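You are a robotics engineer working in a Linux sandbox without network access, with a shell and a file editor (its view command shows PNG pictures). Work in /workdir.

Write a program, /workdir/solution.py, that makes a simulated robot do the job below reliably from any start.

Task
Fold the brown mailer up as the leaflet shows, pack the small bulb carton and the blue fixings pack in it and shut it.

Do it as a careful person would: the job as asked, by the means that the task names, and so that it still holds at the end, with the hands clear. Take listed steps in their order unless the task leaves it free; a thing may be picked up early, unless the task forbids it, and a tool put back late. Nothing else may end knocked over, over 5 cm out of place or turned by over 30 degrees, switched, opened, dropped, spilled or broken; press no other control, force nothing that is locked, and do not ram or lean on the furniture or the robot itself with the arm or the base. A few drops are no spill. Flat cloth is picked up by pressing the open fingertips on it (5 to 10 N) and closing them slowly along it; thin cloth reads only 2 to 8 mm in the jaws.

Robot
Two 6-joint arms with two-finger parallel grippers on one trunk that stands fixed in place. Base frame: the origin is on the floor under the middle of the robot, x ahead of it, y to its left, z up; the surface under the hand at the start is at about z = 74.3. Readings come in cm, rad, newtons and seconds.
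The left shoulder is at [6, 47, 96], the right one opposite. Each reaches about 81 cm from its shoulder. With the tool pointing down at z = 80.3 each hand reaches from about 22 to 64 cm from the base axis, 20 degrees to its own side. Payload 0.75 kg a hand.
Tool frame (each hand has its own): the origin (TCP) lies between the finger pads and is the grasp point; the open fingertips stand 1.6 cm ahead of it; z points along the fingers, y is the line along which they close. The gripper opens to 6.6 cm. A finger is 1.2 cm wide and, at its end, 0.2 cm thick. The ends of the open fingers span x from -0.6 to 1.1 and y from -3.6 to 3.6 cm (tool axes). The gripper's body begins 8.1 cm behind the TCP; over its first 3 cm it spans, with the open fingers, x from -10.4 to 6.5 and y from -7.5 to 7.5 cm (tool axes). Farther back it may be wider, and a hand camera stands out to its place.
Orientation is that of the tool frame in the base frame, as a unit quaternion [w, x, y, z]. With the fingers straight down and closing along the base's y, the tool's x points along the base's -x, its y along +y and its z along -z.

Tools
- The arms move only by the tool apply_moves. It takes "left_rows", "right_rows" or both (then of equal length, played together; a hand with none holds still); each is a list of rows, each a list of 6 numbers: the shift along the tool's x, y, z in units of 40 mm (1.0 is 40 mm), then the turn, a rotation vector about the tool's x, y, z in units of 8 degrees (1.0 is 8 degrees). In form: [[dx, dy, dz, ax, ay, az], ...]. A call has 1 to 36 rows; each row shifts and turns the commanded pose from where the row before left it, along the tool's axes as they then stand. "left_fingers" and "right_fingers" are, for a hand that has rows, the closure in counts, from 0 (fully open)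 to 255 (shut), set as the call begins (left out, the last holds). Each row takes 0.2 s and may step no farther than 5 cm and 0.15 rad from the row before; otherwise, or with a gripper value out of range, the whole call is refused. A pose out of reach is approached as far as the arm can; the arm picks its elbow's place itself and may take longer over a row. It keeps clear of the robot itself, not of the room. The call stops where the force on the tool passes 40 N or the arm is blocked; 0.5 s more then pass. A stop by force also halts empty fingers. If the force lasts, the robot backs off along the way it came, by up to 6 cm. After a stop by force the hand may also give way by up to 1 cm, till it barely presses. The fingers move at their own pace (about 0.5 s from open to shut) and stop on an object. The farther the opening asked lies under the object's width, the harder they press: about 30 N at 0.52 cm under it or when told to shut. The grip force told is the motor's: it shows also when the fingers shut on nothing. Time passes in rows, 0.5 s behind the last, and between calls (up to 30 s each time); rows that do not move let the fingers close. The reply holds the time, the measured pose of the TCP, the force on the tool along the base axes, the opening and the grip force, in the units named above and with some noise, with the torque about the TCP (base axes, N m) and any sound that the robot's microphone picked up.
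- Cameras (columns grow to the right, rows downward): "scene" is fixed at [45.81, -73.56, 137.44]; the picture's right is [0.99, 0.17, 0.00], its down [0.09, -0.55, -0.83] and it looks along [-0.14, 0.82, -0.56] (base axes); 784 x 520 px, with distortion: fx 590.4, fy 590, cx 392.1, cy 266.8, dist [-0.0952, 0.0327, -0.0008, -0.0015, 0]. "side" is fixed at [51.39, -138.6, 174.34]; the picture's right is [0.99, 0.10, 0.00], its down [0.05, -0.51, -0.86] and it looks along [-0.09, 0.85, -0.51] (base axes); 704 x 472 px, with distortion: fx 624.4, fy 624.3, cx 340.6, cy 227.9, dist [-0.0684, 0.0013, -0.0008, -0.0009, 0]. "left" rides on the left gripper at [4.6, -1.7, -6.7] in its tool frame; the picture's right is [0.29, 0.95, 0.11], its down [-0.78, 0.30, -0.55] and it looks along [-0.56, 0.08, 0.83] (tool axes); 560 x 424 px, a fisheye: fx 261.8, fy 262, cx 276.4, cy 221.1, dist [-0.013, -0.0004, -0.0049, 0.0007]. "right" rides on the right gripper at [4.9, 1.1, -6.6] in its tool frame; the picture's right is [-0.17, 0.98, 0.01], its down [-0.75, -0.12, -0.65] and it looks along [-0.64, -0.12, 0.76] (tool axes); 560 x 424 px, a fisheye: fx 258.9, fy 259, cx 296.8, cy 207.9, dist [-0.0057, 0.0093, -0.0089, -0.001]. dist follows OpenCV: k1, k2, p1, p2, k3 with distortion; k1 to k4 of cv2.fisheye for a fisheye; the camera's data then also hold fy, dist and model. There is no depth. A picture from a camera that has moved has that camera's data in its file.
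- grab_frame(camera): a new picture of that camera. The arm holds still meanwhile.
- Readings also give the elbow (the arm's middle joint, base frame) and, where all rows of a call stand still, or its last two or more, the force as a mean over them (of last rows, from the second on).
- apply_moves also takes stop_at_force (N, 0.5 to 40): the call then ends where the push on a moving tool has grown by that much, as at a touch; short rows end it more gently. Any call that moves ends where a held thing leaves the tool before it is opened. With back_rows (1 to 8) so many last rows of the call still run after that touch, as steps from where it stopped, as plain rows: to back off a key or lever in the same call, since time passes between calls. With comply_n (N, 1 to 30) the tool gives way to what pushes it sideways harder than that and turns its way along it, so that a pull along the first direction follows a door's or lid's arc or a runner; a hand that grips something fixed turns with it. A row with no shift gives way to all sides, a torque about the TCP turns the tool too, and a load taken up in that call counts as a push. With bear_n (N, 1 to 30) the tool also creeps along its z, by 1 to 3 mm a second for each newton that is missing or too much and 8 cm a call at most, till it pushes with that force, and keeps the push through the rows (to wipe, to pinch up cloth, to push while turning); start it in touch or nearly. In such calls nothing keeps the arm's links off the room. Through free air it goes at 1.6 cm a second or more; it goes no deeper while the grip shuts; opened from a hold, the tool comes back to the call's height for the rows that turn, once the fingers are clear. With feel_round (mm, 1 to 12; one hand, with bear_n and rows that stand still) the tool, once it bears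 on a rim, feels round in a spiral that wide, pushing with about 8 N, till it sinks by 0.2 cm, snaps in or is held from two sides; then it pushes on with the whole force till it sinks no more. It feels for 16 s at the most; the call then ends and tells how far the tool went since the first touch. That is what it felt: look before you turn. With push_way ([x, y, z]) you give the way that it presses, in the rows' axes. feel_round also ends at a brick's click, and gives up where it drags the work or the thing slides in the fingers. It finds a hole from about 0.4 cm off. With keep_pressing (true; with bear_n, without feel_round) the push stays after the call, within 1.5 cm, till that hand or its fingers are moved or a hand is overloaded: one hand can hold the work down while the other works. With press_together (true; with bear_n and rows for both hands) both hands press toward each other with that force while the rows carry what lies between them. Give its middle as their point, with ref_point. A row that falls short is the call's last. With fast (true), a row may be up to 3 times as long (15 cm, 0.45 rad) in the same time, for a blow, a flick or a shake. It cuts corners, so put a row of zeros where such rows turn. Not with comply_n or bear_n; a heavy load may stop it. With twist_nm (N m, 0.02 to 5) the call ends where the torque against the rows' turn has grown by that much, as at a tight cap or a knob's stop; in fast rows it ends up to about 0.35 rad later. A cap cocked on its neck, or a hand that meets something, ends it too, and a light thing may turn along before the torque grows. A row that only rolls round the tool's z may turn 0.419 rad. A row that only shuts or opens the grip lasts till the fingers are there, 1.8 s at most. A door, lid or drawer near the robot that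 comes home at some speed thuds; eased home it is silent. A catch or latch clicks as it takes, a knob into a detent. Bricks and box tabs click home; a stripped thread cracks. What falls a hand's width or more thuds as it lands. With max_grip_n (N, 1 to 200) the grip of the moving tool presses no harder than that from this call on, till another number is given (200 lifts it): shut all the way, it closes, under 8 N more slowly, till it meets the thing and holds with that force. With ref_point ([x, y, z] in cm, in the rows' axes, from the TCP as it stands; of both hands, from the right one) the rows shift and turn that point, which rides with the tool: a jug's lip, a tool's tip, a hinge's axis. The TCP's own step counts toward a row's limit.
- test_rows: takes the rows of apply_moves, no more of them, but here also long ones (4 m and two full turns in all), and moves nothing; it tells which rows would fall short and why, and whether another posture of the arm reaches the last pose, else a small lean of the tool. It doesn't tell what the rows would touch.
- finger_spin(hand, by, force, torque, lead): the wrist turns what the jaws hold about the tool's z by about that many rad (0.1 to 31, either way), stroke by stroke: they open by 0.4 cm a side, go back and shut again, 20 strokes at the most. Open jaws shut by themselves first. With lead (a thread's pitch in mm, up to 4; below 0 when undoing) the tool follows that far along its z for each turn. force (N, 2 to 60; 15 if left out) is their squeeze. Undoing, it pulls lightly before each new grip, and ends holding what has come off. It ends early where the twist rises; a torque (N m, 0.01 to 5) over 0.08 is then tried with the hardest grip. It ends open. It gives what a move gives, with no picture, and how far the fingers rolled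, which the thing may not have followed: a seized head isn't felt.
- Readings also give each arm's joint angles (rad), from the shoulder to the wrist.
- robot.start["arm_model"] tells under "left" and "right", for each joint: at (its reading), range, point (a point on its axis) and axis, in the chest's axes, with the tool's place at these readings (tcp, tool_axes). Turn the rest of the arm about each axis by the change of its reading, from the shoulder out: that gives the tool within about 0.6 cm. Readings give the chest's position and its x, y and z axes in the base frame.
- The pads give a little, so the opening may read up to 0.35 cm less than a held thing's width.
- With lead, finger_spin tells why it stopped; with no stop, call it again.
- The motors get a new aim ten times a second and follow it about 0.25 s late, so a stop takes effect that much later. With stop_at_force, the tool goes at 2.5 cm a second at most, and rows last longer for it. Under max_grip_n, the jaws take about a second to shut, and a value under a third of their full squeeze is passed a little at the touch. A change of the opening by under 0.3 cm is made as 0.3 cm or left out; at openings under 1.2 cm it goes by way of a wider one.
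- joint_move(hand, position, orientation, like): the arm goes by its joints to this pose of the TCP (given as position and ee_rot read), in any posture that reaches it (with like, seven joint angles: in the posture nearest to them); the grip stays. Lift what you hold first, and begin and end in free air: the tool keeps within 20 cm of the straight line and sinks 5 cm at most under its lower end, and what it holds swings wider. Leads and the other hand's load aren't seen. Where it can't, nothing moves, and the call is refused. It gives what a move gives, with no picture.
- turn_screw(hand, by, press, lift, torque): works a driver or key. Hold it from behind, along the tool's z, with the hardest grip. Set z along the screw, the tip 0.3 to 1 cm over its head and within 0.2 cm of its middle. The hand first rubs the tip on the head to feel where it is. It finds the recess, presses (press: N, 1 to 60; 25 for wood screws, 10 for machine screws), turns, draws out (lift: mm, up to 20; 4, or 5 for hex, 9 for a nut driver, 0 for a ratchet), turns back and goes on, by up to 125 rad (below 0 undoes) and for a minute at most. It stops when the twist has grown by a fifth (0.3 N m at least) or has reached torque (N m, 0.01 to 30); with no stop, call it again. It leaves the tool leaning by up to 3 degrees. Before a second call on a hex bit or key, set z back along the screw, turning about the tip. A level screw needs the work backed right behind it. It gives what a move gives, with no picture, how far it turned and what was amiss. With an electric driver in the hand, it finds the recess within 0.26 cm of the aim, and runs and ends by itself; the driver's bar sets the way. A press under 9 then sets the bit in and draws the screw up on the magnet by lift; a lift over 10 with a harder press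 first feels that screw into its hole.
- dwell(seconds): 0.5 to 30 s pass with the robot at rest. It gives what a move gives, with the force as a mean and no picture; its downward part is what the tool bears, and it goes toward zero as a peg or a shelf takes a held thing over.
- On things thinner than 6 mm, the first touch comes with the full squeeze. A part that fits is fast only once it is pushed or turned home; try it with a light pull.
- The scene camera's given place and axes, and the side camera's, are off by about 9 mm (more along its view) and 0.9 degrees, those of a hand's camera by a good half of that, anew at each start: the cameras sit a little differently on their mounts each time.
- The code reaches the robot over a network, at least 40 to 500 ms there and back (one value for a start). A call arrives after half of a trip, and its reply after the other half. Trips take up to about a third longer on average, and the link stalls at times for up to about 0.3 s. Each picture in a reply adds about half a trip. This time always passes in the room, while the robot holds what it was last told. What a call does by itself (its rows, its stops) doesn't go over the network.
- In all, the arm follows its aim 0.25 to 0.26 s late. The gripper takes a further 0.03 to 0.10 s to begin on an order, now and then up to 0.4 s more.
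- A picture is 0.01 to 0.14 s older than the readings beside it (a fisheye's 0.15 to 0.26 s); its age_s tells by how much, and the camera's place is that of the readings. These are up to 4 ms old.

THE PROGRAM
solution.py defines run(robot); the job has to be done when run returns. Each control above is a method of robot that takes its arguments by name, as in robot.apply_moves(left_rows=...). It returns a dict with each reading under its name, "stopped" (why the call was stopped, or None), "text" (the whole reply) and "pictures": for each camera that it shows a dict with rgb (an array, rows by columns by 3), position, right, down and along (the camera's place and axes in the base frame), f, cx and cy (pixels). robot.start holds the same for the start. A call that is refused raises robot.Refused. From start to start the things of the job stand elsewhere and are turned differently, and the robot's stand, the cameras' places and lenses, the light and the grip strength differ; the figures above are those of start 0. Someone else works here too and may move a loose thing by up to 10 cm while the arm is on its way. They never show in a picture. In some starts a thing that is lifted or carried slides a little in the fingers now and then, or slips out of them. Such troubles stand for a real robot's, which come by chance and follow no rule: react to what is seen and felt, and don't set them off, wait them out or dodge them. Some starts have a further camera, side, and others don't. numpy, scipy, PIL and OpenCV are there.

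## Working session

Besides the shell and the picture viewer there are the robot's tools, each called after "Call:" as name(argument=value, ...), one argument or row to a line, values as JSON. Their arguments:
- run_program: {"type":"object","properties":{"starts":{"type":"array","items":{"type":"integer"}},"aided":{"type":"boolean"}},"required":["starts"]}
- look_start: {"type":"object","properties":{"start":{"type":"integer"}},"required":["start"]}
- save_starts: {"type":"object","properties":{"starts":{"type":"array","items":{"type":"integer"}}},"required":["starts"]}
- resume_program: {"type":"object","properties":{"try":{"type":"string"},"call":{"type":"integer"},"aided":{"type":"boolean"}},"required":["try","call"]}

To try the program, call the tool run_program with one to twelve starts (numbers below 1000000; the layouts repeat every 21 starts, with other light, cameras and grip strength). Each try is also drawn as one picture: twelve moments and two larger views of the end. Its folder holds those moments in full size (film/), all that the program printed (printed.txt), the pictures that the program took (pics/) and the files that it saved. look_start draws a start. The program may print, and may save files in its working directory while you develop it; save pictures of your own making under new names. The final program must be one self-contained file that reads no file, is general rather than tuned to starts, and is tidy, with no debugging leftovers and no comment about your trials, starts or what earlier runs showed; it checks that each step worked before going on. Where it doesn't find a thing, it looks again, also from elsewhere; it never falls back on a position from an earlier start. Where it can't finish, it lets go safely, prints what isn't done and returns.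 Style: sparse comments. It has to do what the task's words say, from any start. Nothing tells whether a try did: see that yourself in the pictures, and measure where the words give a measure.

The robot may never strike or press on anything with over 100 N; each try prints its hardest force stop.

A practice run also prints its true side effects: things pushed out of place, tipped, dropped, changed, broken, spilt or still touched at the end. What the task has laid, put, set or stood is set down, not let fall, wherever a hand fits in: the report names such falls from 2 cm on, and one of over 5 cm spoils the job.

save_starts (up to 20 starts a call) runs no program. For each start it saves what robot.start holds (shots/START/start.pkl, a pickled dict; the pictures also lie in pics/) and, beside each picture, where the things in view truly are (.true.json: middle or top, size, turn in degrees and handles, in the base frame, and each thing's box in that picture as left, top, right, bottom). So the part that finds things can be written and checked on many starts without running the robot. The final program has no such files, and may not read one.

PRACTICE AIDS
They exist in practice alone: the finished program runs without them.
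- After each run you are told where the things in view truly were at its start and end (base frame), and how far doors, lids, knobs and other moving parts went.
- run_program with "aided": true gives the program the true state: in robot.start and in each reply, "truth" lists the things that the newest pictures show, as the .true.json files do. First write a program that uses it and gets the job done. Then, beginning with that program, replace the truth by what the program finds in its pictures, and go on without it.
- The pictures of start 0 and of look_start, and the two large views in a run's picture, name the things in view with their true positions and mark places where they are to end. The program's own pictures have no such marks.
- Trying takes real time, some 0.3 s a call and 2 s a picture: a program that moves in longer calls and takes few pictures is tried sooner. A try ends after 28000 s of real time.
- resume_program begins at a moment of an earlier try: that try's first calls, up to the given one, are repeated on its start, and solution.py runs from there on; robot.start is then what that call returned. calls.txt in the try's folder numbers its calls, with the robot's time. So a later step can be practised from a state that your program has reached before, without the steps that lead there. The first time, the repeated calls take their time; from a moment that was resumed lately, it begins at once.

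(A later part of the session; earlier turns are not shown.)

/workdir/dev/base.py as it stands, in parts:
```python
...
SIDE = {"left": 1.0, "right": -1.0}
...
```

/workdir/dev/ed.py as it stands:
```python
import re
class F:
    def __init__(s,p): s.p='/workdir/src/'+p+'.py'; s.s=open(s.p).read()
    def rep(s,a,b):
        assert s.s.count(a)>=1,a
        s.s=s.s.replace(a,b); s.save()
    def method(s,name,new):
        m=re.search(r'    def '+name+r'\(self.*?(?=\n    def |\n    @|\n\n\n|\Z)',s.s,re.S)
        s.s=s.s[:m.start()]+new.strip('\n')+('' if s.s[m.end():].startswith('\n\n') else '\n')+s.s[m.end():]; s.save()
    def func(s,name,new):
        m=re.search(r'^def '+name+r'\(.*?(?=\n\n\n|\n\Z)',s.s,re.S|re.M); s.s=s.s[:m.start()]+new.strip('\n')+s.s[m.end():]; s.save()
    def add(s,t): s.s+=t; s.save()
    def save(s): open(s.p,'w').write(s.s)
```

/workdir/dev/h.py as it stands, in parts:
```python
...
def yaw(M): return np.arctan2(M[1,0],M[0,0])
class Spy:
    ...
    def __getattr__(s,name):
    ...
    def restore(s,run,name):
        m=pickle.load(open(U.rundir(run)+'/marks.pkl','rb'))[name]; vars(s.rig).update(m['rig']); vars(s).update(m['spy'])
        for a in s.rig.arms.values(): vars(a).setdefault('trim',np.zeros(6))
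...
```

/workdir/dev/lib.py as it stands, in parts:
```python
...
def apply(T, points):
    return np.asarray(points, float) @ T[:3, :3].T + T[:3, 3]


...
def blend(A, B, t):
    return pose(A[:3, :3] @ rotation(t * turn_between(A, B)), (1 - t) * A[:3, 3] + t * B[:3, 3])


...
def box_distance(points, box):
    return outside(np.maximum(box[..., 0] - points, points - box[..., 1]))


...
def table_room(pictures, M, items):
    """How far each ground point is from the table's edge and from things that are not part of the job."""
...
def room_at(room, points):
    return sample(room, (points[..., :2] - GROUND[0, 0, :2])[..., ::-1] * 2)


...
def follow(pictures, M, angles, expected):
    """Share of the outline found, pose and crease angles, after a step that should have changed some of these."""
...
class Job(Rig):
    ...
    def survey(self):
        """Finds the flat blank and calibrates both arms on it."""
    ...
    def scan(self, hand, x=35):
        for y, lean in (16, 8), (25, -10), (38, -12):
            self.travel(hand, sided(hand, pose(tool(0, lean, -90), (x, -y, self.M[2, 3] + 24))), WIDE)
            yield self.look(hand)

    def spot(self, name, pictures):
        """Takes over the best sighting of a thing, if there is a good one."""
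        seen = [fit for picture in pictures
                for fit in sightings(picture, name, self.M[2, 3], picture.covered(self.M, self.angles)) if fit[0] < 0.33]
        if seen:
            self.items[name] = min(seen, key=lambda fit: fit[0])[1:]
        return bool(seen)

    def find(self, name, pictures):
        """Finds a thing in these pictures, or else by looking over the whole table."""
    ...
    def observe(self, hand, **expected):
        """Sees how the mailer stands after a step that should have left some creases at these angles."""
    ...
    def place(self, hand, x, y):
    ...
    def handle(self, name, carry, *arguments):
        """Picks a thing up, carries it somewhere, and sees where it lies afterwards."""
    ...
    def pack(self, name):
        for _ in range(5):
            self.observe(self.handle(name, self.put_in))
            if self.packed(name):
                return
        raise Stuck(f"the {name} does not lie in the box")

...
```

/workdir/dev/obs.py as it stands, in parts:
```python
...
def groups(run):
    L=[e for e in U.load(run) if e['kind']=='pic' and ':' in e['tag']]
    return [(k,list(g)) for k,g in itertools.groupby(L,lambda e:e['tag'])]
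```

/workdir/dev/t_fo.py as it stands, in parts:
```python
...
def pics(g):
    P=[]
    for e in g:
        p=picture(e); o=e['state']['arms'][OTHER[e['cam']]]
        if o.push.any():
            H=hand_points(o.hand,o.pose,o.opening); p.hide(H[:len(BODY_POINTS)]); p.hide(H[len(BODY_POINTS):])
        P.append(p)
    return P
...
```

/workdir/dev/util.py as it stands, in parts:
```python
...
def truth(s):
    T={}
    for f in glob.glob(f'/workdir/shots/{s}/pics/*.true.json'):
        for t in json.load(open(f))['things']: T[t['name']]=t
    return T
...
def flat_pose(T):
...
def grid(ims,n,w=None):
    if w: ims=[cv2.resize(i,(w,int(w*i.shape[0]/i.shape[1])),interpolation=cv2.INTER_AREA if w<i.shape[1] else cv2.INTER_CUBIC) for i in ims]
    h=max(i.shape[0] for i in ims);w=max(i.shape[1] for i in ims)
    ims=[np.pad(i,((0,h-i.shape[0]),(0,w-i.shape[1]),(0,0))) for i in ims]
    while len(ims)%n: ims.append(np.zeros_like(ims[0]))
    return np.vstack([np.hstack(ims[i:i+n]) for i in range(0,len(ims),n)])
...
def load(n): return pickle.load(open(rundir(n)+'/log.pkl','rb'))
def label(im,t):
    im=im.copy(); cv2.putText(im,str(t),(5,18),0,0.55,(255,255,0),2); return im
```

Call:
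run_program(
  starts=[50,42,43,44,55],
  aided=true,
)

```text
start 50: the program ran to its end; ended at 1500 s after 671 calls; force stops 0; side effects: none; picture: runs/065_start50/film.png
truly, at the start (base frame, cm): brown mailer middle [36.7, 12.2, 73.4], turned -73.0 degrees; small bulb carton middle [38.6, -15.2, 74.9], turned -94.0 degrees; brown mailer inside top [37.0, 12.3, 73.6], turned -73.0 degrees; blue fixings pack middle [40.7, 35.4, 74.2], turned -117.0 degrees; brown mailer right front ear middle [32.1, -1.0, 73.4], turned to -0.0 degrees (shut 90.0, open 0.0); brown mailer left inner wall middle [31.3, 30.1, 73.4], turned to 0.0 degrees (shut 90.0, open 0.0); brown mailer left back ear middle [41.2, 25.4, 73.4], turned to 0.0 degrees (shut 90.0, open 0.0); brown mailer left wall top middle [32.2, 27.1, 73.4], turned to 0.0 degrees (shut 90.0, open 0.0); brown mailer right outer wall middle [40.2, 0.5, 73.4], turned to -0.0 degrees (shut 90.0, open 0.0); brown mailer right wall top middle [41.1, -2.6, 73.4], turned to 0.0 degrees (shut 90.0, open 0.0); brown mailer front wall middle [28.7, 9.8, 73.4], turned to 0.0 degrees (shut 90.0, open 0.0); brown mailer left lid wing middle [49.5, 26.8, 73.4], turned to 0.0 degrees (shut 90.0, open 0.0); brown mailer right inner wall middle [42.0, -5.7, 73.4], turned to 0.0 degrees (shut 90.0, open 0.0); brown mailer left outer wall middle [33.2, 24.0, 73.4], turned to -0.0 degrees (shut 90.0, open 0.0); brown mailer right back ear middle [47.7, 3.7, 73.4], turned to 0.0 degrees (shut 90.0, open 0.0); brown mailer left front ear middle [25.6, 20.8, 73.4], turned to -0.0 degrees (shut 90.0, open 0.0)
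truly, at the end (base frame, cm): brown mailer middle [36.8, -0.8, 73.4], turned -85.0 degrees; small bulb carton middle [37.7, -4.8, 75.2], turned -176.0 degrees; blue fixings pack middle [37.2, 3.0, 74.5], turned 4.0 degrees; brown mailer left wall top middle [36.0, 8.2, 79.3], turned to 83.3 degrees (shut 90.0, open 0.0); brown mailer right wall top middle [37.6, -9.7, 79.3], turned to 80.3 degrees (shut 90.0, open 0.0); brown mailer left outer wall middle [35.9, 8.6, 76.4], turned to 89.6 degrees (shut 90.0, open 0.0); brown mailer left back ear middle [38.9, 8.5, 76.1], turned to 89.5 degrees (shut 90.0, open 0.0); brown mailer right outer wall middle [37.7, -10.1, 76.4], turned to 89.6 degrees (shut 90.0, open 0.0); brown mailer left inner wall middle [36.0, 7.9, 76.5], turned to 95.9 degrees (shut 90.0, open 0.0); brown mailer left lid wing middle [36.1, 7.2, 76.9], turned to 95.8 degrees (shut 90.0, open 0.0); brown mailer right inner wall middle [37.6, -9.4, 76.5], turned to 98.9 degrees (shut 90.0, open 0.0); brown mailer right lid wing middle [37.6, -8.7, 76.9], turned to 95.8 degrees (shut 90.0, open 0.0); brown mailer right back ear middle [40.6, -9.5, 76.1], turned to 89.5 degrees (shut 90.0, open 0.0); brown mailer left front ear middle [32.9, 7.9, 76.2], turned to 89.5 degrees (shut 90.0, open 0.0); brown mailer lid middle [36.8, -0.7, 79.0], turned to 91.5 degrees (shut 90.0, open 0.0); brown mailer back wall middle [42.1, -0.3, 76.3], turned to 91.1 degrees (shut 90.0, open 0.0)
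truly, parts that move: brown mailer right front ear turns from 90 (shut) to 0 (open) degrees: -0 at the start, -27.1 to 154.4 on the way, 89.5 at the end; brown mailer left inner wall turns from 90 (shut) to 0 (open) degrees: 0 at the start, 0 to 107.3 on the way, 95.9 at the end; brown mailer left back ear turns from 90 (shut) to 0 (open) degrees: 0 at the start, -27.8 to 158.4 on the way, 89.5 at the end; brown mailer left wall top turns from 90 (shut) to 0 (open) degrees: 0 at the start, -0.1 to 98.7 on the way, 83.3 at the end; brown mailer right outer wall turns from 90 (shut) to 0 (open) degrees: -0 at the start, -0.1 to 90.5 on the way, 89.6 at the end; brown mailer right wall top turns from 90 (shut) to 0 (open) degrees: 0 at the start, -0.3 to 99.2 on the way, 80.3 at the end; brown mailer front wall turns from 90 (shut) to 0 (open) degrees: 0 at the start, 0 to 147.7 on the way, 89.3 at the end; brown mailer left lid wing turns from 90 (shut) to 0 (open) degrees: 0 at the start, 0 to 165 on the way, 95.8 at the end

start 42: the program ran to its end; ended at 1394 s after 715 calls; force stops 0; side effects: none; picture: runs/065_start42/film.png
truly, at the start (base frame, cm): brown mailer middle [37.2, 3.2, 74.5], turned -48.0 degrees; small bulb carton middle [38.0, -24.3, 75.9], turned -74.0 degrees; brown mailer inside top [37.5, 3.4, 74.6], turned -48.0 degrees; blue fixings pack middle [30.0, 40.4, 75.2], turned -111.0 degrees; brown mailer right front ear middle [38.6, -10.7, 74.5], turned to -0.0 degrees (shut 90.0, open 0.0); brown mailer front wall middle [31.0, -2.3, 74.5], turned to 0.0 degrees (shut 90.0, open 0.0); brown mailer right outer wall middle [45.3, -6.0, 74.5], turned to -0.0 degrees (shut 90.0, open 0.0); brown mailer right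 wall top middle [47.5, -8.4, 74.5], turned to 0.0 degrees (shut 90.0, open 0.0); brown mailer right inner wall middle [49.6, -10.8, 74.5], turned to 0.0 degrees (shut 90.0, open 0.0); brown mailer left front ear middle [23.5, 6.3, 74.5], turned to -0.0 degrees (shut 90.0, open 0.0); brown mailer right back ear middle [50.8, 0.1, 74.5], turned to 0.0 degrees (shut 90.0, open 0.0); brown mailer back wall middle [43.4, 8.7, 74.5], turned to -0.0 degrees (shut 90.0, open 0.0); brown mailer left lid wing middle [42.7, 21.9, 74.5], turned to 0.0 degrees (shut 90.0, open 0.0); brown mailer left outer wall middle [29.0, 12.3, 74.5], turned to -0.0 degrees (shut 90.0, open 0.0); brown mailer left back ear middle [35.7, 17.1, 74.5], turned to 0.0 degrees (shut 90.0, open 0.0); brown mailer left wall top middle [26.9, 14.8, 74.5], turned to 0.0 degrees (shut 90.0, open 0.0)
truly, at the end (base frame, cm): brown mailer middle [35.0, -0.2, 74.5], turned -81.0 degrees; small bulb carton middle [36.3, -5.0, 76.2], turned -171.0 degrees; brown mailer inside top [35.4, -0.1, 74.6], turned -81.0 degrees; blue fixings pack middle [34.6, 3.5, 75.5], turned 7.0 degrees; brown mailer right wall top middle [36.4, -9.1, 80.3], turned to 80.3 degrees (shut 90.0, open 0.0); brown mailer left wall top middle [33.5, 8.7, 80.3], turned to 84.7 degrees (shut 90.0, open 0.0); brown mailer right outer wall middle [36.5, -9.4, 77.4], turned to 89.6 degrees (shut 90.0, open 0.0); brown mailer left outer wall middle [33.5, 9.1, 77.4], turned to 89.5 degrees (shut 90.0, open 0.0); brown mailer right front ear middle [33.4, -9.6, 77.3], turned to 89.5 degrees (shut 90.0, open 0.0); brown mailer right inner wall middle [36.3, -8.7, 77.5], turned to 98.9 degrees (shut 90.0, open 0.0); brown mailer left lid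 wing middle [33.8, 7.8, 77.9], turned to 92.4 degrees (shut 90.0, open 0.0); brown mailer left inner wall middle [33.6, 8.4, 77.5], turned to 94.6 degrees (shut 90.0, open 0.0); brown mailer right lid wing middle [36.3, -8.1, 77.9], turned to 94.7 degrees (shut 90.0, open 0.0); brown mailer right back ear middle [39.3, -8.6, 77.2], turned to 89.5 degrees (shut 90.0, open 0.0); brown mailer left front ear middle [30.5, 8.2, 77.3], turned to 89.5 degrees (shut 90.0, open 0.0); brown mailer lid middle [35.0, -0.2, 80.0], turned to 91.5 degrees (shut 90.0, open 0.0)
truly, parts that move: brown mailer right front ear turns from 90 (shut) to 0 (open) degrees: -0 at the start, -26.9 to 149.8 on the way, 89.5 at the end; brown mailer front wall turns from 90 (shut) to 0 (open) degrees: 0 at the start, 0 to 147.7 on the way, 89.3 at the end; brown mailer right outer wall turns from 90 (shut) to 0 (open) degrees: -0 at the start, -0 to 90.4 on the way, 89.6 at the end; brown mailer right wall top turns from 90 (shut) to 0 (open) degrees: 0 at the start, -0.1 to 99.3 on the way, 80.3 at the end; brown mailer right inner wall turns from 90 (shut) to 0 (open) degrees: 0 at the start, 0 to 107 on the way, 98.9 at the end; brown mailer left front ear turns from 90 (shut) to 0 (open) degrees: -0 at the start, -26.9 to 163.1 on the way, 89.5 at the end; brown mailer right back ear turns from 90 (shut) to 0 (open) degrees: 0 at the start, -25.3 to 150.4 on the way, 89.5 at the end; brown mailer back wall turns from 90 (shut) to 0 (open) degrees: -0 at the start, -0 to 146.8 on the way, 91.1 at the end

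start 43: the program ran to its end; ended at 1241 s after 633 calls; force stops 0; side effects: none; picture: runs/065_start43/film.png
truly, at the start (base frame, cm): brown mailer middle [33.2, -7.7, 74.0], turned -118.0 degrees; small bulb carton middle [37.5, 26.9, 75.4], turned -104.0 degrees; brown mailer inside top [33.6, -7.9, 74.2], turned -118.0 degrees; blue fixings pack middle [33.0, -37.2, 74.8], turned -67.0 degrees; brown mailer left front ear middle [31.3, 6.2, 74.0], turned to -0.0 degrees (shut 90.0, open 0.0); brown mailer left wall top middle [40.4, 6.0, 74.0], turned to 0.0 degrees (shut 90.0, open 0.0); brown mailer left outer wall middle [38.9, 3.1, 74.0], turned to -0.0 degrees (shut 90.0, open 0.0); brown mailer left inner wall middle [41.9, 8.8, 74.0], turned to 0.0 degrees (shut 90.0, open 0.0); brown mailer right lid wing middle [43.0, -24.5, 74.0], turned to 0.0 degrees (shut 90.0, open 0.0); brown mailer front wall middle [25.9, -3.8, 74.0], turned to 0.0 degrees (shut 90.0, open 0.0); brown mailer right back ear middle [35.1, -21.5, 74.0], turned to 0.0 degrees (shut 90.0, open 0.0); brown mailer left back ear middle [45.7, -1.4, 74.0], turned to 0.0 degrees (shut 90.0, open 0.0); brown mailer lid middle [47.8, -15.4, 74.0], turned to -0.0 degrees (shut 90.0, open 0.0); brown mailer tuck flap middle [54.6, -19.0, 74.0], turned to -0.0 degrees (shut 90.0, open 0.0); brown mailer right wall top middle [26.0, -21.4, 74.0], turned to 0.0 degrees (shut 90.0, open 0.0); brown mailer right inner wall middle [24.5, -24.2, 74.0], turned to 0.0 degrees (shut 90.0, open 0.0)
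truly, at the end (base frame, cm): brown mailer middle [36.9, -0.2, 74.0], turned -84.0 degrees; small bulb carton middle [37.3, 3.8, 75.7], turned -176.0 degrees; brown mailer inside top [37.3, -0.2, 74.2], turned -84.0 degrees; brown mailer right wall top middle [37.8, -9.2, 79.9], turned to 80.5 degrees (shut 90.0, open 0.0); brown mailer left wall top middle [36.0, 8.8, 79.9], turned to 85.2 degrees (shut 90.0, open 0.0); brown mailer right outer wall middle [37.8, -9.5, 76.9], turned to 89.6 degrees (shut 90.0, open 0.0); brown mailer left outer wall middle [35.9, 9.1, 76.9], turned to 89.5 degrees (shut 90.0, open 0.0); brown mailer left back ear middle [38.9, 9.0, 76.7], turned to 89.5 degrees (shut 90.0, open 0.0); brown mailer right inner wall middle [37.7, -8.8, 77.1], turned to 98.7 degrees (shut 90.0, open 0.0); brown mailer right lid wing middle [37.7, -8.2, 77.5], turned to 95.6 degrees (shut 90.0, open 0.0); brown mailer left inner wall middle [36.0, 8.4, 77.0], turned to 94.0 degrees (shut 90.0, open 0.0); brown mailer left lid wing middle [36.1, 7.8, 77.5], turned to 95.2 degrees (shut 90.0, open 0.0); brown mailer right back ear middle [40.7, -8.9, 76.7], turned to 89.5 degrees (shut 90.0, open 0.0); brown mailer left front ear middle [32.9, 8.4, 76.8], turned to 89.5 degrees (shut 90.0, open 0.0); brown mailer lid middle [36.9, -0.2, 79.6], turned to 91.5 degrees (shut 90.0, open 0.0); brown mailer back wall middle [42.2, 0.3, 76.9], turned to 91.0 degrees (shut 90.0, open 0.0)
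truly, parts that move: brown mailer left front ear turns from 90 (shut) to 0 (open) degrees: -0 at the start, -18.6 to 155.6 on the way, 89.5 at the end; brown mailer left wall top turns from 90 (shut) to 0 (open) degrees: 0 at the start, -0.4 to 99.1 on the way, 85.2 at the end; brown mailer left outer wall turns from 90 (shut) to 0 (open) degrees: -0 at the start, -0.1 to 90.5 on the way, 89.5 at the end; brown mailer left inner wall turns from 90 (shut) to 0 (open) degrees: 0 at the start, 0 to 108.9 on the way, 94 at the end; brown mailer right lid wing turns from 90 (shut) to 0 (open) degrees: 0 at the start, 0 to 165.8 on the way, 95.6 at the end; brown mailer front wall turns from 90 (shut) to 0 (open) degrees: 0 at the start, 0 to 144.7 on the way, 89.3 at the end; brown mailer right back ear turns from 90 (shut) to 0 (open) degrees: 0 at the start, -27.8 to 154 on the way, 89.5 at the end; brown mailer left back ear turns from 90 (shut) to 0 (open) degrees: 0 at the start, -28.4 to 154.4 on the way, 89.5 at the end

start 44: the program ran to its end; ended at 1358 s after 631 calls; force stops 0; side effects: none; picture: runs/065_start44/film.png
truly, at the start (base frame, cm): brown mailer middle [33.3, -1.0, 73.2], turned -65.0 degrees; small bulb carton middle [38.0, -36.3, 74.7], turned -70.0 degrees; brown mailer inside top [33.7, -0.8, 73.4], turned -65.0 degrees; blue fixings pack middle [36.0, 22.6, 74.0], turned -109.0 degrees; brown mailer right front ear middle [30.8, -14.8, 73.2], turned to -0.0 degrees (shut 90.0, open 0.0); brown mailer left back ear middle [35.8, 12.8, 73.2], turned to 0.0 degrees (shut 90.0, open 0.0); brown mailer right outer wall middle [38.5, -12.1, 73.2], turned to -0.0 degrees (shut 90.0, open 0.0); brown mailer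 right wall top middle [39.9, -15.0, 73.2], turned to 0.0 degrees (shut 90.0, open 0.0); brown mailer left outer wall middle [28.0, 10.1, 73.2], turned to -0.0 degrees (shut 90.0, open 0.0); brown mailer left wall top middle [26.6, 13.0, 73.2], turned to 0.0 degrees (shut 90.0, open 0.0); brown mailer right inner wall middle [41.3, -17.9, 73.2], turned to 0.0 degrees (shut 90.0, open 0.0); brown mailer left inner wall middle [25.3, 15.9, 73.2], turned to 0.0 degrees (shut 90.0, open 0.0); brown mailer front wall middle [25.8, -4.5, 73.2], turned to 0.0 degrees (shut 90.0, open 0.0); brown mailer left lid wing middle [43.8, 15.4, 73.2], turned to 0.0 degrees (shut 90.0, open 0.0); brown mailer back wall middle [40.8, 2.6, 73.2], turned to -0.0 degrees (shut 90.0, open 0.0); brown mailer left front ear middle [21.0, 5.8, 73.2], turned to -0.0 degrees (shut 90.0, open 0.0)
truly, at the end (base frame, cm): brown mailer middle [36.2, -0.4, 73.2], turned -86.0 degrees; small bulb carton middle [36.8, -4.5, 75.0], turned -177.0 degrees; brown mailer inside top [36.6, -0.4, 73.4], turned -86.0 degrees; blue fixings pack middle [36.3, 3.5, 74.3], turned -177.0 degrees; brown mailer right wall top middle [36.9, -9.4, 79.1], turned to 81.7 degrees (shut 90.0, open 0.0); brown mailer left wall top middle [35.6, 8.6, 79.1], turned to 83.4 degrees (shut 90.0, open 0.0); brown mailer right outer wall middle [36.9, -9.7, 76.2], turned to 89.6 degrees (shut 90.0, open 0.0); brown mailer left outer wall middle [35.5, 8.9, 76.2], turned to 89.6 degrees (shut 90.0, open 0.0); brown mailer left back ear middle [38.5, 8.8, 76.0], turned to 89.5 degrees (shut 90.0, open 0.0); brown mailer right inner wall middle [36.9, -9.0, 76.3], turned to 97.6 degrees (shut 90.0, open 0.0); brown mailer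 right lid wing middle [36.9, -8.5, 76.7], turned to 93.1 degrees (shut 90.0, open 0.0); brown mailer left inner wall middle [35.6, 8.2, 76.3], turned to 95.8 degrees (shut 90.0, open 0.0); brown mailer right back ear middle [39.9, -9.2, 76.0], turned to 89.5 degrees (shut 90.0, open 0.0); brown mailer left lid wing middle [35.7, 7.6, 76.7], turned to 95.2 degrees (shut 90.0, open 0.0); brown mailer right front ear middle [33.9, -9.6, 76.0], turned to 89.5 degrees (shut 90.0, open 0.0); brown mailer left front ear middle [32.5, 8.4, 76.0], turned to 89.5 degrees (shut 90.0, open 0.0)
truly, parts that move: brown mailer right front ear turns from 90 (shut) to 0 (open) degrees: -0 at the start, -20.1 to 157.3 on the way, 89.5 at the end; brown mailer left back ear turns from 90 (shut) to 0 (open) degrees: 0 at the start, -34.6 to 158.3 on the way, 89.5 at the end; brown mailer right outer wall turns from 90 (shut) to 0 (open) degrees: -0 at the start, -0.1 to 90.5 on the way, 89.6 at the end; brown mailer right wall top turns from 90 (shut) to 0 (open) degrees: 0 at the start, 0 to 99 on the way, 81.7 at the end; brown mailer left outer wall turns from 90 (shut) to 0 (open) degrees: -0 at the start, -0.1 to 90.5 on the way, 89.6 at the end; brown mailer left wall top turns from 90 (shut) to 0 (open) degrees: 0 at the start, -0.1 to 98.9 on the way, 83.4 at the end; brown mailer right inner wall turns from 90 (shut) to 0 (open) degrees: 0 at the start, 0 to 104.8 on the way, 97.6 at the end; brown mailer left inner wall turns from 90 (shut) to 0 (open) degrees: 0 at the start, 0 to 109.3 on the way, 95.8 at the end

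start 55: the program ran to its end; ended at 1399 s after 682 calls; force stops 0; side effects: none; picture: runs/065_start55/film.png
truly, at the start (base frame, cm): brown mailer middle [40.1, -15.9, 73.7], turned -113.0 degrees; small bulb carton middle [39.7, -43.0, 75.1], turned -37.0 degrees; brown mailer inside top [40.4, -16.0, 73.8], turned -113.0 degrees; blue fixings pack middle [41.2, 19.9, 74.4], turned -65.0 degrees; brown mailer left front ear middle [37.0, -2.2, 73.7], turned to -0.0 degrees (shut 90.0, open 0.0); brown mailer left wall top middle [46.1, -1.6, 73.7], turned to 0.0 degrees (shut 90.0, open 0.0); brown mailer left inner wall middle [47.4, 1.3, 73.7], turned to 0.0 degrees (shut 90.0, open 0.0); brown mailer left outer wall middle [44.9, -4.6, 73.7], turned to -0.0 degrees (shut 90.0, open 0.0); brown mailer front wall middle [32.5, -12.6, 73.7], turned to 0.0 degrees (shut 90.0, open 0.0); brown mailer right inner wall middle [32.8, -33.0, 73.7], turned to 0.0 degrees (shut 90.0, open 0.0); brown mailer right wall top middle [34.0, -30.1, 73.7], turned to 0.0 degrees (shut 90.0, open 0.0); brown mailer right back ear middle [43.1, -29.5, 73.7], turned to 0.0 degrees (shut 90.0, open 0.0); brown mailer right outer wall middle [35.3, -27.1, 73.7], turned to -0.0 degrees (shut 90.0, open 0.0); brown mailer left back ear middle [52.0, -8.6, 73.7], turned to 0.0 degrees (shut 90.0, open 0.0); brown mailer right lid wing middle [51.2, -31.8, 73.7], turned to 0.0 degrees (shut 90.0, open 0.0); brown mailer right front ear middle [28.1, -23.1, 73.7], turned to -0.0 degrees (shut 90.0, open 0.0)
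truly, at the end (base frame, cm): brown mailer middle [36.7, 0.4, 73.7], turned -85.0 degrees; small bulb carton middle [37.2, -3.8, 75.4], turned -175.0 degrees; brown mailer inside top [37.1, 0.4, 73.8], turned -85.0 degrees; blue fixings pack middle [36.8, 4.4, 74.7], turned -176.0 degrees; brown mailer right wall top middle [37.5, -8.6, 79.6], turned to 80.3 degrees (shut 90.0, open 0.0); brown mailer left wall top middle [36.0, 9.4, 79.5], turned to 83.5 degrees (shut 90.0, open 0.0); brown mailer right outer wall middle [37.5, -8.9, 76.6], turned to 89.6 degrees (shut 90.0, open 0.0); brown mailer left outer wall middle [35.9, 9.7, 76.6], turned to 89.6 degrees (shut 90.0, open 0.0); brown mailer left back ear middle [38.9, 9.6, 76.4], turned to 89.5 degrees (shut 90.0, open 0.0); brown mailer right inner wall middle [37.4, -8.2, 76.8], turned to 98.9 degrees (shut 90.0, open 0.0); brown mailer left inner wall middle [36.0, 9.0, 76.7], turned to 95.7 degrees (shut 90.0, open 0.0); brown mailer right lid wing middle [37.5, -7.6, 77.2], turned to 96.0 degrees (shut 90.0, open 0.0); brown mailer left lid wing middle [36.1, 8.4, 77.2], turned to 94.6 degrees (shut 90.0, open 0.0); brown mailer right back ear middle [40.4, -8.4, 76.4], turned to 89.5 degrees (shut 90.0, open 0.0); brown mailer right front ear middle [34.4, -8.9, 76.5], turned to 89.5 degrees (shut 90.0, open 0.0); brown mailer left front ear middle [32.9, 9.1, 76.5], turned to 89.5 degrees (shut 90.0, open 0.0)
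truly, parts that move: brown mailer left front ear turns from 90 (shut) to 0 (open) degrees: -0 at the start, -21.6 to 155 on the way, 89.5 at the end; brown mailer left wall top turns from 90 (shut) to 0 (open) degrees: 0 at the start, -0.5 to 99 on the way, 83.5 at the end; brown mailer left inner wall turns from 90 (shut) to 0 (open) degrees: 0 at the start, 0 to 98.6 on the way, 95.7 at the end; brown mailer left outer wall turns from 90 (shut) to 0 (open) degrees: -0 at the start, -0.1 to 90.5 on the way, 89.6 at the end; brown mailer front wall turns from 90 (shut) to 0 (open) degrees: 0 at the start, 0 to 145.8 on the way, 89.4 at the end; brown mailer right inner wall turns from 90 (shut) to 0 (open) degrees: 0 at the start, 0 to 103.9 on the way, 98.9 at the end; brown mailer right wall top turns from 90 (shut) to 0 (open) degrees: 0 at the start, 0 to 99.2 on the way, 80.3 at the end; brown mailer right back ear turns from 90 (shut) to 0 (open) degrees: 0 at the start, -26.6 to 155.1 on the way, 89.5 at the end
```

```bash
cd /workdir && dev/o
```

```text
== runs/065_start42
cal True [-0.1 -0.7 0.1]|36 rton38,-25|36 pack29,40|38 rton38,-25|46 rton47,-26|49 rton47,-26|61 rton29,-29|68 make_room|89 place moved 1.7,-0.8,8|110 place|129 pry li13|149 pry ri12|168 pry lbe14|198 lift_back B42|218 bend B87|242 place moved -1.7,0.5,-2|263 place|283 pry F13|305 bend share[79] F88|328 place|349 place|368 bend rbe91|381 bend rfe91|394 fold_sides|407 bend lbe93/90|420 bend lfe99|434 bend B88|447 raise_side lo40|! 459 [lock_side] left|! 463 [lock_side] click, click|472 lock_side lo89 lt69/80|485 fold_sides|498 raise_side ro40|! 510 [lock_side] left|! 514 [lock_side] click, click|523 lock_side ro88 rt69/80|535 fold_sides li100/95|537 rton29,-29|556 rton37,-5|563 pack|565 pack29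,40 err [ 0.6 -0. 0.1]|586 pack36,3|593 pack|612 fold_tuck T56/54|642 fold_wing rw95|669 fold_wing lw93 lt77/85|703 shut_lid moved -0.7,-0.2,9 L87/92|715 press_lid L86/92|The mailer is folded, packed and shut.
== runs/065_start43
cal True [ 0.1 0.4 -0.1]|36 rton38,27|36 pack33,-37|38 rton38,27|50 rton29,33|57 make_room|78 place|98 pry li12|119 pry ri14/12|137 pry lbe15|166 lift_back B43|186 bend B89|210 place|228 pry F12|246 bend F87|269 place|288 bend rbe91|301 bend rfe93|314 fold_sides|327 bend lbe93|340 bend lfe95/93|354 bend B89|366 raise_side lo40|! 378 [lock_side] left|! 382 [lock_side] click, click|391 lock_side lo89 lt69/80|404 fold_sides|419 raise_side ro40|! 430 [lock_side] left|! 432 [lock_side] left|! 437 [lock_side] click, click|446 lock_side li100/95 ro87/90 rt70/80|458 fold_sides|460 rton29,33|477 rton37,4|484 pack|486 pack33,-37|504 pack37,-4|511 pack|530 fold_tuck T54 lt78/85|560 fold_wing rw93/96|587 fold_wing lw94|621 shut_lid L86/90|633 press_lid L86/92|The mailer is folded, packed and shut.
== runs/065_start44
cal True [ 0.3 0.1 -0.1]|36 rton38,-36|36 pack36,23|38 pack36,23|49 pack28,33|56 make_room|77 place|98 pry li12|118 pry ri11|135 pry lbe15|164 lift_back B43|184 bend B90|208 place|228 pry F14/12|246 bend F87|269 place|287 bend rbe93|300 bend rfe95|313 fold_sides|327 bend lbe95/92|341 bend lfe97|354 bend B90|368 raise_side lo40|! 380 [lock_side] left|! 384 [lock_side] click, click|393 lock_side lo90|406 fold_sides|420 raise_side ro40|! 431 [lock_side] left|! 433 [lock_side] left|! 437 [lock_side] click, click|446 lock_side ro88 rt70/82|458 fold_sides|460 rton38,-36|477 rton37,-4|484 pack|486 pack28,33|503 pack37,4|510 pack lt78/83|529 fold_tuck T55|559 fold_wing rw94|586 fold_wing lw93/95|619 shut_lid L86/91|631 press_lid L86/92|The mailer is folded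, packed and shut.
== runs/065_start50
cal True [-0.7 0.2 -0.2]|36 rton38,-14|36 pack40,36|38 rton38,-14|50 rton45,-28|53 rton45,-28|65 rton45,-28|68 rton45,-28|79 rton45,-28|81 pack40,36|92 pack40,38|100 make_room|121 place|142 pry li10|162 pry ri9/12|181 pry lbe14/16|209 lift_back B43|229 bend B89|253 place|272 pry F12|291 bend F89|314 place|332 bend ERR -0.4,-0.0,0 rbe93|346 bend ERR -0.5,-0.0,0 rfe93|359 fold_sides|372 bend lbe97/95|385 bend lfe93|399 bend B88|412 raise_side lo39/42 lt10/1|! 427 [lock_side] click, click|436 lock_side lo89 lt71/81|449 fold_sides ERR -0.4,0.0,0|463 raise_side ERR -0.4,0.1,0 ro42|! 478 [lock_side] click, click|487 lock_side ERR -0.4,0.2,0 ro89 rt71/80|499 fold_sides|501 rton45,-28|517 rton37,-4|524 pack|526 pack40,38|541 pack37,3|548 pack|567 fold_tuck T54|597 fold_wing rw94|624 fold_wing lw95|659 shut_lid moved -0.5,-0.1,7 L86/90|671 press_lid L88/92 lt76/83|The mailer is folded, packed and shut.
== runs/065_start55
cal True [0.1 0.4 0. ]|36 rton40,-43|36 pack41,20|38 pack41,20|50 pack29,33|57 make_room|78 place moved 2.7,-1.0,-10|99 place|120 pry li12|141 pry ri11|161 pry lbe13/15|190 lift_back B43|210 bend B89|234 place moved -2.6,1.0,-6|255 place|273 pry F12|291 bend F87|314 place|333 bend rbe91|346 bend rfe93|359 fold_sides|373 bend lbe93|386 bend lfe95/92|399 bend B88|414 raise_side lo42|! 426 [lock_side] left|! 429 [lock_side] click, click|438 lock_side lo89 lt69/82|451 fold_sides|464 raise_side ro40|! 479 [lock_side] click, click|488 lock_side ro88|500 fold_sides|502 rton40,-43|518 rton37,-4|525 pack|527 pack29,33|546 pack37,4|553 pack|572 fold_tuck T54|! 589 [swing_wing] left|603 fold_wing rw94/96|630 fold_wing lw95|670 shut_lid moved -0.5,0.0,6 L86/91 li101/96|682 press_lid L86/92|The mailer is folded, packed and shut.
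```

```bash
cd /workdir && grep -n "for name, other in" -A8 src/50_job.py && grep -n "def slip_under" src/50_job.py && cat solution.py | head -5
```

```text
112:        for name, other in (CARTON, PACK), (PACK, CARTON):
113-            for _ in range(3):
114-                here, there = self.items[name][0][:2, 3], self.items[other][0][:2, 3]
115-                if in_way(here[None]) > 0.8:
116-                    way, apart = cdist([here, there], spots)
117-                    lack = in_way(spots) + np.maximum(4.5 - np.minimum(room_at(room, spots), apart - 5), 0)
118-                    self.handle(name, self.put_aside, spots[np.argmin(way + 20 * lack + 1e3 * (spots[:, 1] * here[1] < 0))])
119-        self.bench += np.clip(2 - room_at(room, np.array([(self.bench - 4, -8.5), (self.bench - 4, 10)])).min(), 0, 1)
120-        self.observe("left")
289:    def slip_under(self, hand, before, under, opening):
import sys; sys.path.insert(0,'/workdir/dev')
from h import launch
def run(robot): launch(robot)
```

View /workdir/runs/065_start50/film.png

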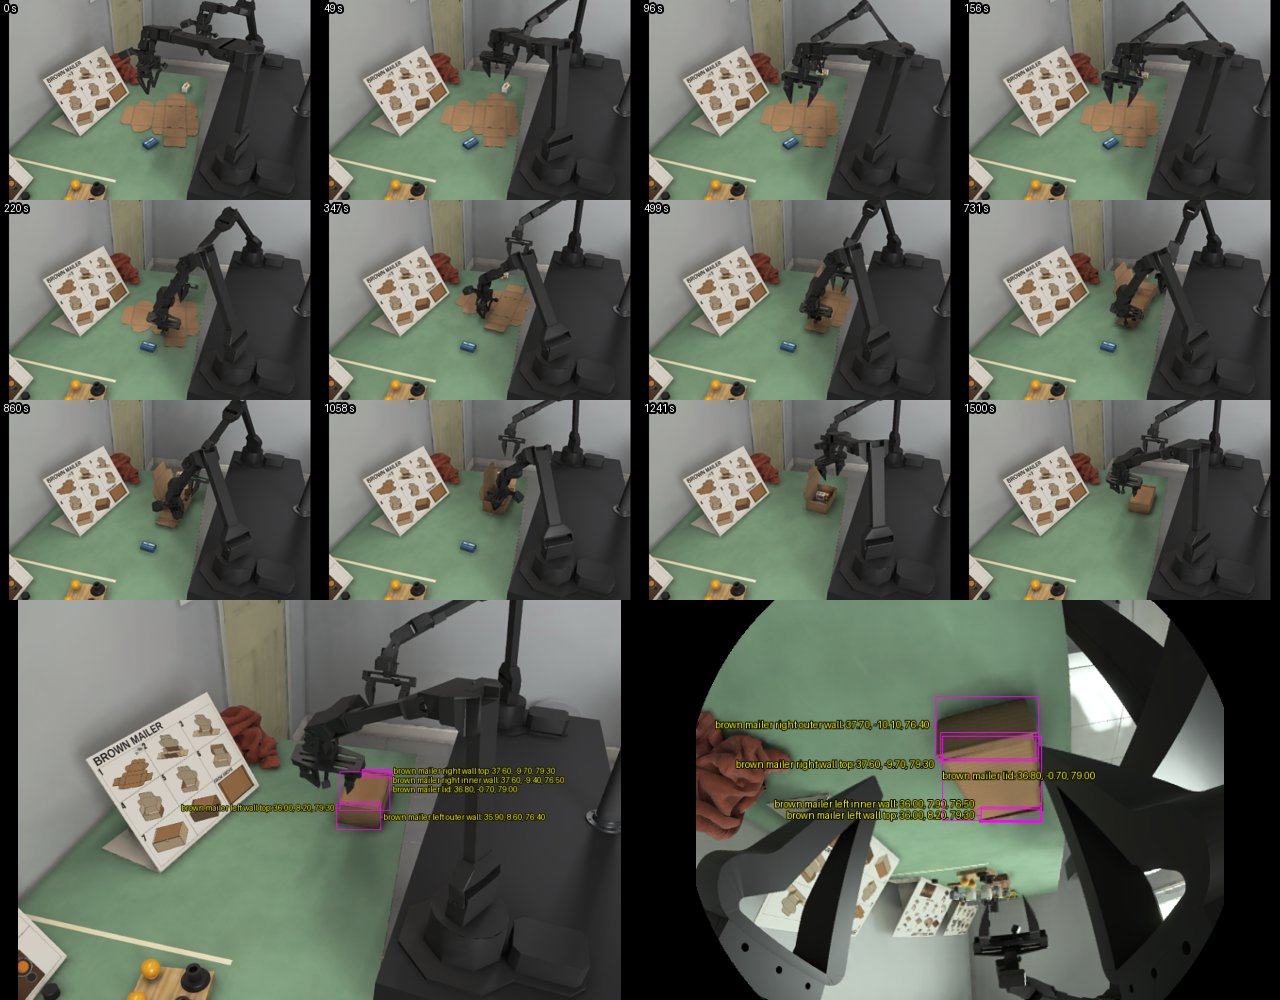

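```bash
cd /workdir/dev && python3 - <<'E'
from ed import F
f=F('50_job')
f.method('make_room','''
    def make_room(self):
        """Chooses where to fold, moves the things to pack out of the hands' way, and slides the blank there."""
        pictures = self.survey()
        scans = [picture for hand in SIDE for picture in self.scan(hand)]
        for name in SIZES:
            if not self.spot(name, scans):
                self.find(name, pictures)
        room = table_room(pictures + scans, self.M, self.items)

        def cramped(place):
            lack = np.maximum(1.5 - room_at(room, FOOTHOLD + place), 0)
            return 20 * lack.max() + 60 * lack.mean() + np.linalg.norm(np.subtract(place, (33, 3)))

        self.station = min(((x, y) for x in np.arange(29.5, 36.1, 0.5) for y in range(1, 7)), key=cramped)
        self.bench += np.clip(2 - room_at(room, np.array([(self.bench - 4, -8.5), (self.bench - 4, 10)])).min(), 0, 1)
        self.clear_away(CARTON, PACK, room)
        self.clear_away(PACK, CARTON, room)
        self.observe("left")
        self.place("left", *self.station)

    def clear_away(self, name, other, room):
        """Moves a thing that is in the way of the blank or the hands to free table on its own side."""
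        goal = flat_pose(*self.station, 0, 0)
        swept = np.vstack([apply(blend(self.M, goal, t), BLANK_EDGE[::3]) for t in np.linspace(0, 1, 7)])
        spots = GROUND[(abs(GROUND[..., 0] - 37) < 12) & (abs(abs(GROUND[..., 1]) - 37) < 12)][:, :2]

        def in_way(points):
            gap = np.minimum(box_distance(points[:, None], WORK_ZONES).min(1), cdist(points, swept[:, :2]).min(1) - 1)
            return np.maximum(4.3 - gap, 0)

        for _ in range(3):
            here, there = self.items[name][0][:2, 3], self.items[other][0][:2, 3]
            way, apart = cdist([here, there], spots)
            lack = in_way(spots) + np.maximum(4.5 - np.minimum(room_at(room, spots), apart - 5), 0)
            best = np.argmin(way + 50 * lack + 1e3 * (spots[:, 1] * here[1] < 0))
            if in_way(here[None]) < 0.8 or way[best] < 1.5:
                return
            self.handle(name, self.put_aside, spots[best])
''')
E
./build; python3 - <<'E'
from util import *
ims=[]
for s in range(20):
    best=None
    for f in glob.glob(f'/workdir/shots/{s}/pics/*.true.json'):
        for t in json.load(open(f))['things']:
            if 'leaflet' in t['name'] and 'box' in t and abs(t['centre'][1])<30 and t['centre'][0]<80:
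                b=t['box']; a=min(b[2]-b[0],b[3]-b[1])
                if best is None or a>best[0]: best=(a,f,b)
    if best: 
        im=cv2.imread(best[1].replace('.true.json','.png'))[:,:,::-1]; b=[max(int(v),0) for v in best[2]]
        ims.append((best[0],label(cv2.resize(np.ascontiguousarray(im[b[1]:b[3],b[0]:b[2]]),(380,330),interpolation=cv2.INTER_CUBIC),s)))
ims.sort(key=lambda x:-x[0]); save('a',grid([i for _,i in ims[:8]],4))
E
```

```text
Traceback (most recent call last):
  File "<stdin>", line 13, in <module>
  File "/workdir/dev/util.py", line 34, in grid
    h=max(i.shape[0] for i in ims);w=max(i.shape[1] for i in ims)
ValueError: max() iterable argument is empty
```

View /workdir/tmp/a.png

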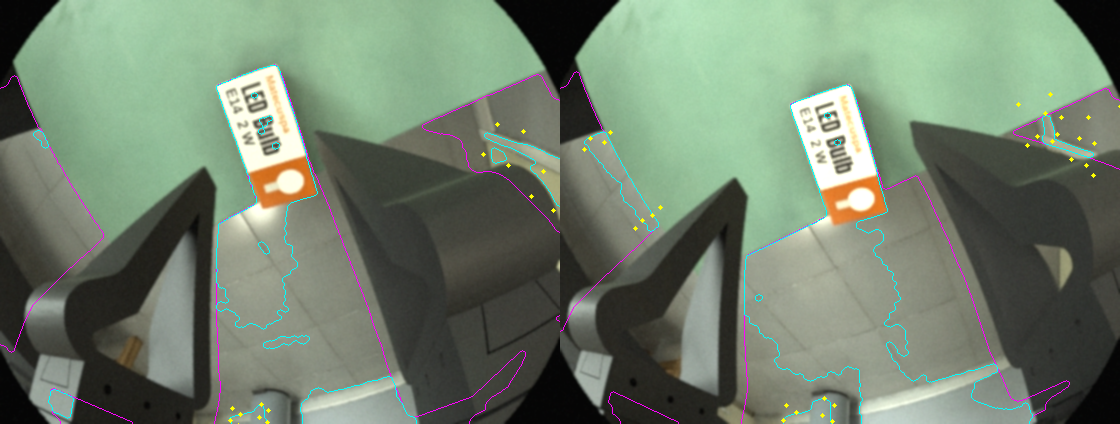

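```bash
cd /workdir/dev && python3 - <<'E'
from util import *
ims=[]
for d in sorted(glob.glob('/workdir/runs/06[345]_*')):
    best=None
    for f in sorted(glob.glob(d+'/film/*'))[:1]+sorted(glob.glob(d+'/pics/*.png'))[:18]:
        im=cv2.imread(f)
        if im is None: continue
        im=im[:,:,::-1]; x=im.astype(int)
        w=((x.min(2)>140)&(x.max(2)-x.min(2)<45)).astype(np.uint8); b=((x[...,0]-x[...,2]>45)&(x[...,0]>x[...,1]+15)).astype(np.uint8)
        k=np.ones((5,5),np.uint8); m=cv2.blur((cv2.dilate(w,k)&b).astype(np.float32),(151,151)); _,v,_,c=cv2.minMaxLoc(m)
        if best is None or v>best[0]: best=(v,label(cv2.resize(cv2.getRectSubPix(np.ascontiguousarray(im),(260,260),c),(390,390),interpolation=cv2.INTER_CUBIC),d[-7:]))
    ims.append(best)
ims.sort(key=lambda x:-x[0]); save('a',grid([i for _,i in ims[:8]],4))
E
```

```text
(no output)
```

View /workdir/tmp/a.png

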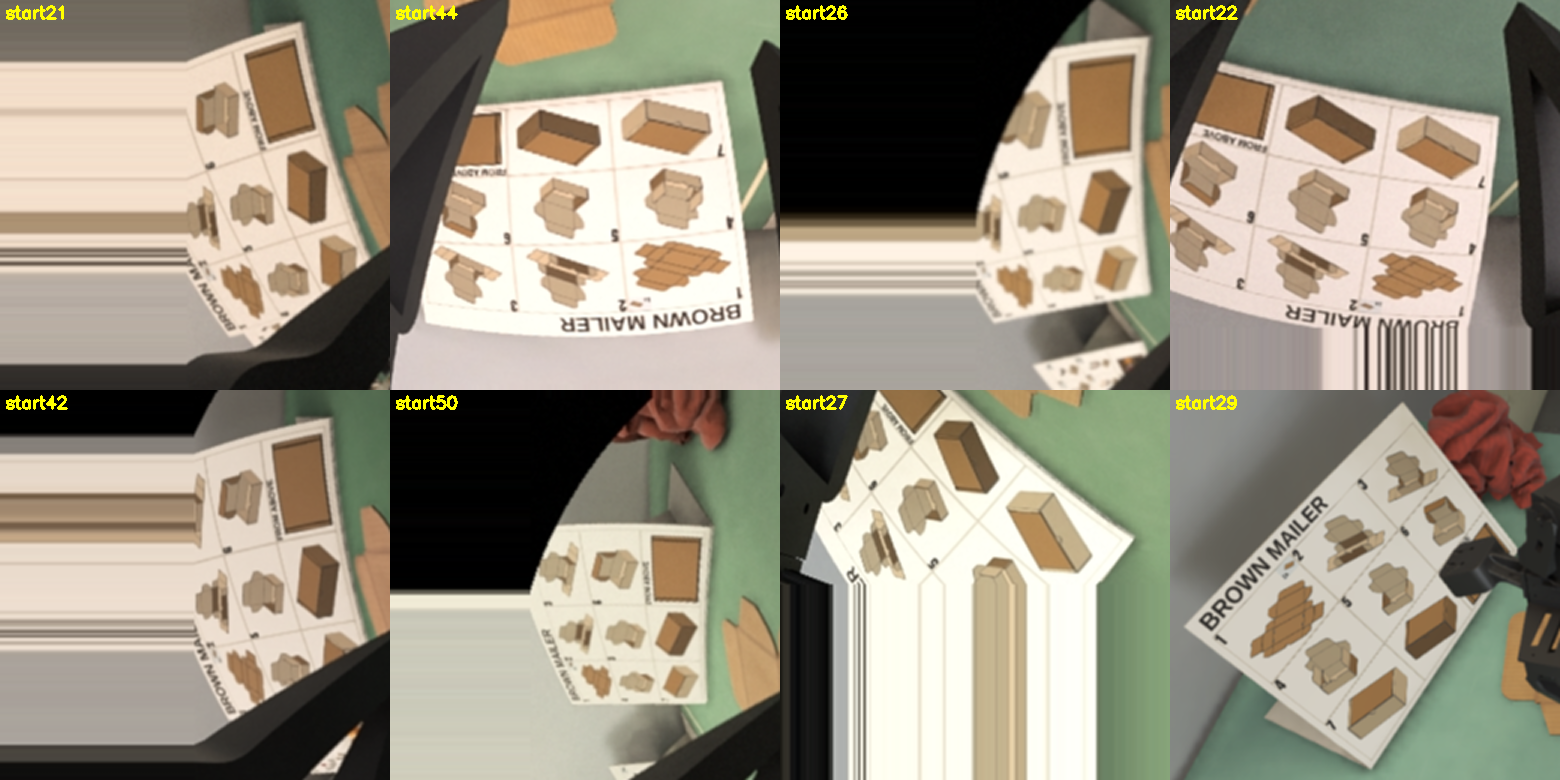

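```bash
cd /workdir/dev && cat obs.py | head -20; cat > t_far.py <<'E'
from t_fo import *
rng=np.random.default_rng(1)
for run in sys.argv[1].split(','):
    G=groups(run); out=[]
    for k,g in [G[i] for i in eval(sys.argv[2])]:
        e=g[-1]; Mt=e['G']@e['Mt']; Mt[2,3]=e['state']['M'][2,3]; P=pics(g); ang=e['before']; t=k+':'
        for i in range(4):
            a=rng.uniform(0,6.3); M0=Mt@flat_pose(10*np.cos(a),10*np.sin(a),0,rng.uniform(-.35,.35))
            share,M,_=follow(P,M0,ang,e['expect']); D=inv(Mt)@M
            t+=f' {share:.2f}/{np.linalg.norm(D[:2,3]):.1f},{deg(yaw(D)):.0f}'
        out.append(t)
    print(run,*out,sep=' | ')
E
python3 t_far.py 65.43,65.50 0,1,5,8,14,20,23 & python3 t_far.py 65.44,65.55 0,1,6,9,15,21,24; wait
```

```text
from h import *
import itertools
def groups(run):
    L=[e for e in U.load(run) if e['kind']=='pic' and ':' in e['tag']]
    return [(k,list(g)) for k,g in itertools.groupby(L,lambda e:e['tag'])]
65.44 | 1:make_room: 0.97/0.1,-0 0.97/0.1,-0 0.97/0.1,-0 0.97/0.1,-0 | 2:place: 0.97/0.1,-0 0.97/0.1,-0 0.97/0.1,-0 0.97/0.1,-0 | 7:bend: 0.94/0.0,-0 0.94/0.0,-0 0.94/0.0,-0 0.94/0.0,-0 | 10:bend: 0.88/0.2,0 0.88/0.2,0 0.88/0.2,0 0.87/0.2,0 | 16:bend: 0.95/0.1,-1 0.95/0.1,-1 0.95/0.1,-1 0.95/0.1,-1 | 22:lock_side: 0.89/0.3,0 0.89/0.3,0 0.89/0.4,0 0.89/0.3,0 | 25:pack: 0.93/0.1,-0 0.93/0.1,-0 0.93/0.1,-0 0.93/0.1,-0
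65.55 | 1:make_room: 0.98/0.1,-0 0.98/0.1,-0 0.98/0.1,-0 0.98/0.1,-0 | 2:place: 0.97/0.1,0 0.97/0.1,0 0.97/0.1,0 0.97/0.1,0 | 7:lift_back: 0.91/0.1,0 0.91/0.1,0 0.91/0.1,0 0.91/0.1,0 | 10:place: 0.93/0.1,0 0.93/0.1,0 0.93/0.1,0 0.93/0.1,0 | 16:fold_sides: 0.91/0.2,-0 0.91/0.2,-0 0.91/0.2,-0 0.91/0.2,-0 | 22:fold_sides: 0.91/0.1,0 0.91/0.1,0 0.91/0.1,0 0.91/0.1,0 | 25:fold_sides: 0.97/0.2,0 0.97/0.2,0 0.97/0.2,0 0.97/0.2,0
65.43 | 1:make_room: 0.97/0.1,0 0.97/0.1,0 0.97/0.1,0 0.97/0.1,0 | 2:place: 0.97/0.1,0 0.97/0.1,0 0.97/0.1,0 0.97/0.1,0 | 6:lift_back: 0.93/0.1,0 0.93/0.1,0 0.93/0.1,0 0.93/0.1,0 | 9:pry: 0.92/0.1,0 0.92/0.1,0 0.92/0.1,0 0.92/0.1,0 | 15:bend: 0.92/0.2,-0 0.92/0.2,-0 0.92/0.2,-0 0.92/0.2,-0 | 21:raise_side: 0.88/0.2,0 0.88/0.2,0 0.88/0.2,0 0.88/0.2,0 | 24:pack: 0.91/0.1,0 0.91/0.1,0 0.91/0.1,0 0.91/0.1,0
65.50 | 1:make_room: 0.99/0.2,0 0.99/0.2,0 0.99/0.2,0 0.99/0.2,0 | 2:place: 0.95/0.1,-0 0.95/0.1,-0 0.95/0.1,-0 0.95/0.1,-0 | 6:lift_back: 0.88/0.1,-0 0.88/0.1,-0 0.88/0.1,-0 0.88/0.1,-0 | 9:pry: 0.91/0.2,0 0.91/0.2,0 0.91/0.2,0 0.91/0.2,0 | 15:bend: 0.87/0.1,-0 0.86/0.1,-0 0.87/0.1,-0 0.87/0.1,-0 | 21:raise_side: 0.88/0.4,0 0.88/0.4,0 0.88/0.4,0 0.89/0.4,0 | 24:pack: 0.91/0.2,-0 0.91/0.2,-0 0.91/0.2,-0 0.91/0.2,-0
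```

```bash
cd /workdir && dev/mk 1 <<'E' 2>&1 | tail -3
def main(j,s):
    s.restore('65.43','fold_sides458')
    real=s.__getattr__('apply_moves'); done=set()
    def apply_moves(**k):
        r=real(**k); w=[f.name for f in traceback.extract_stack()]
        if j.load and j.load.name not in done and not s.dry and ('travel' in w if j.load.name==CARTON else 'approach' in w):
            done.add(j.load.name); h=j.load.hand
            real(**{h+'_rows':[[0]*6]*3,h+'_fingers':0}); r=dict(real(**{h+'_rows':[[0]*6]*3,h+'_fingers':255})); r['stopped']='the held thing left the tool'; print('dropped',s.n)
        return r
    s.apply_moves=apply_moves
    j.pack(CARTON); j.pack(PACK)
E
```

```text
calls 504 time 89
```

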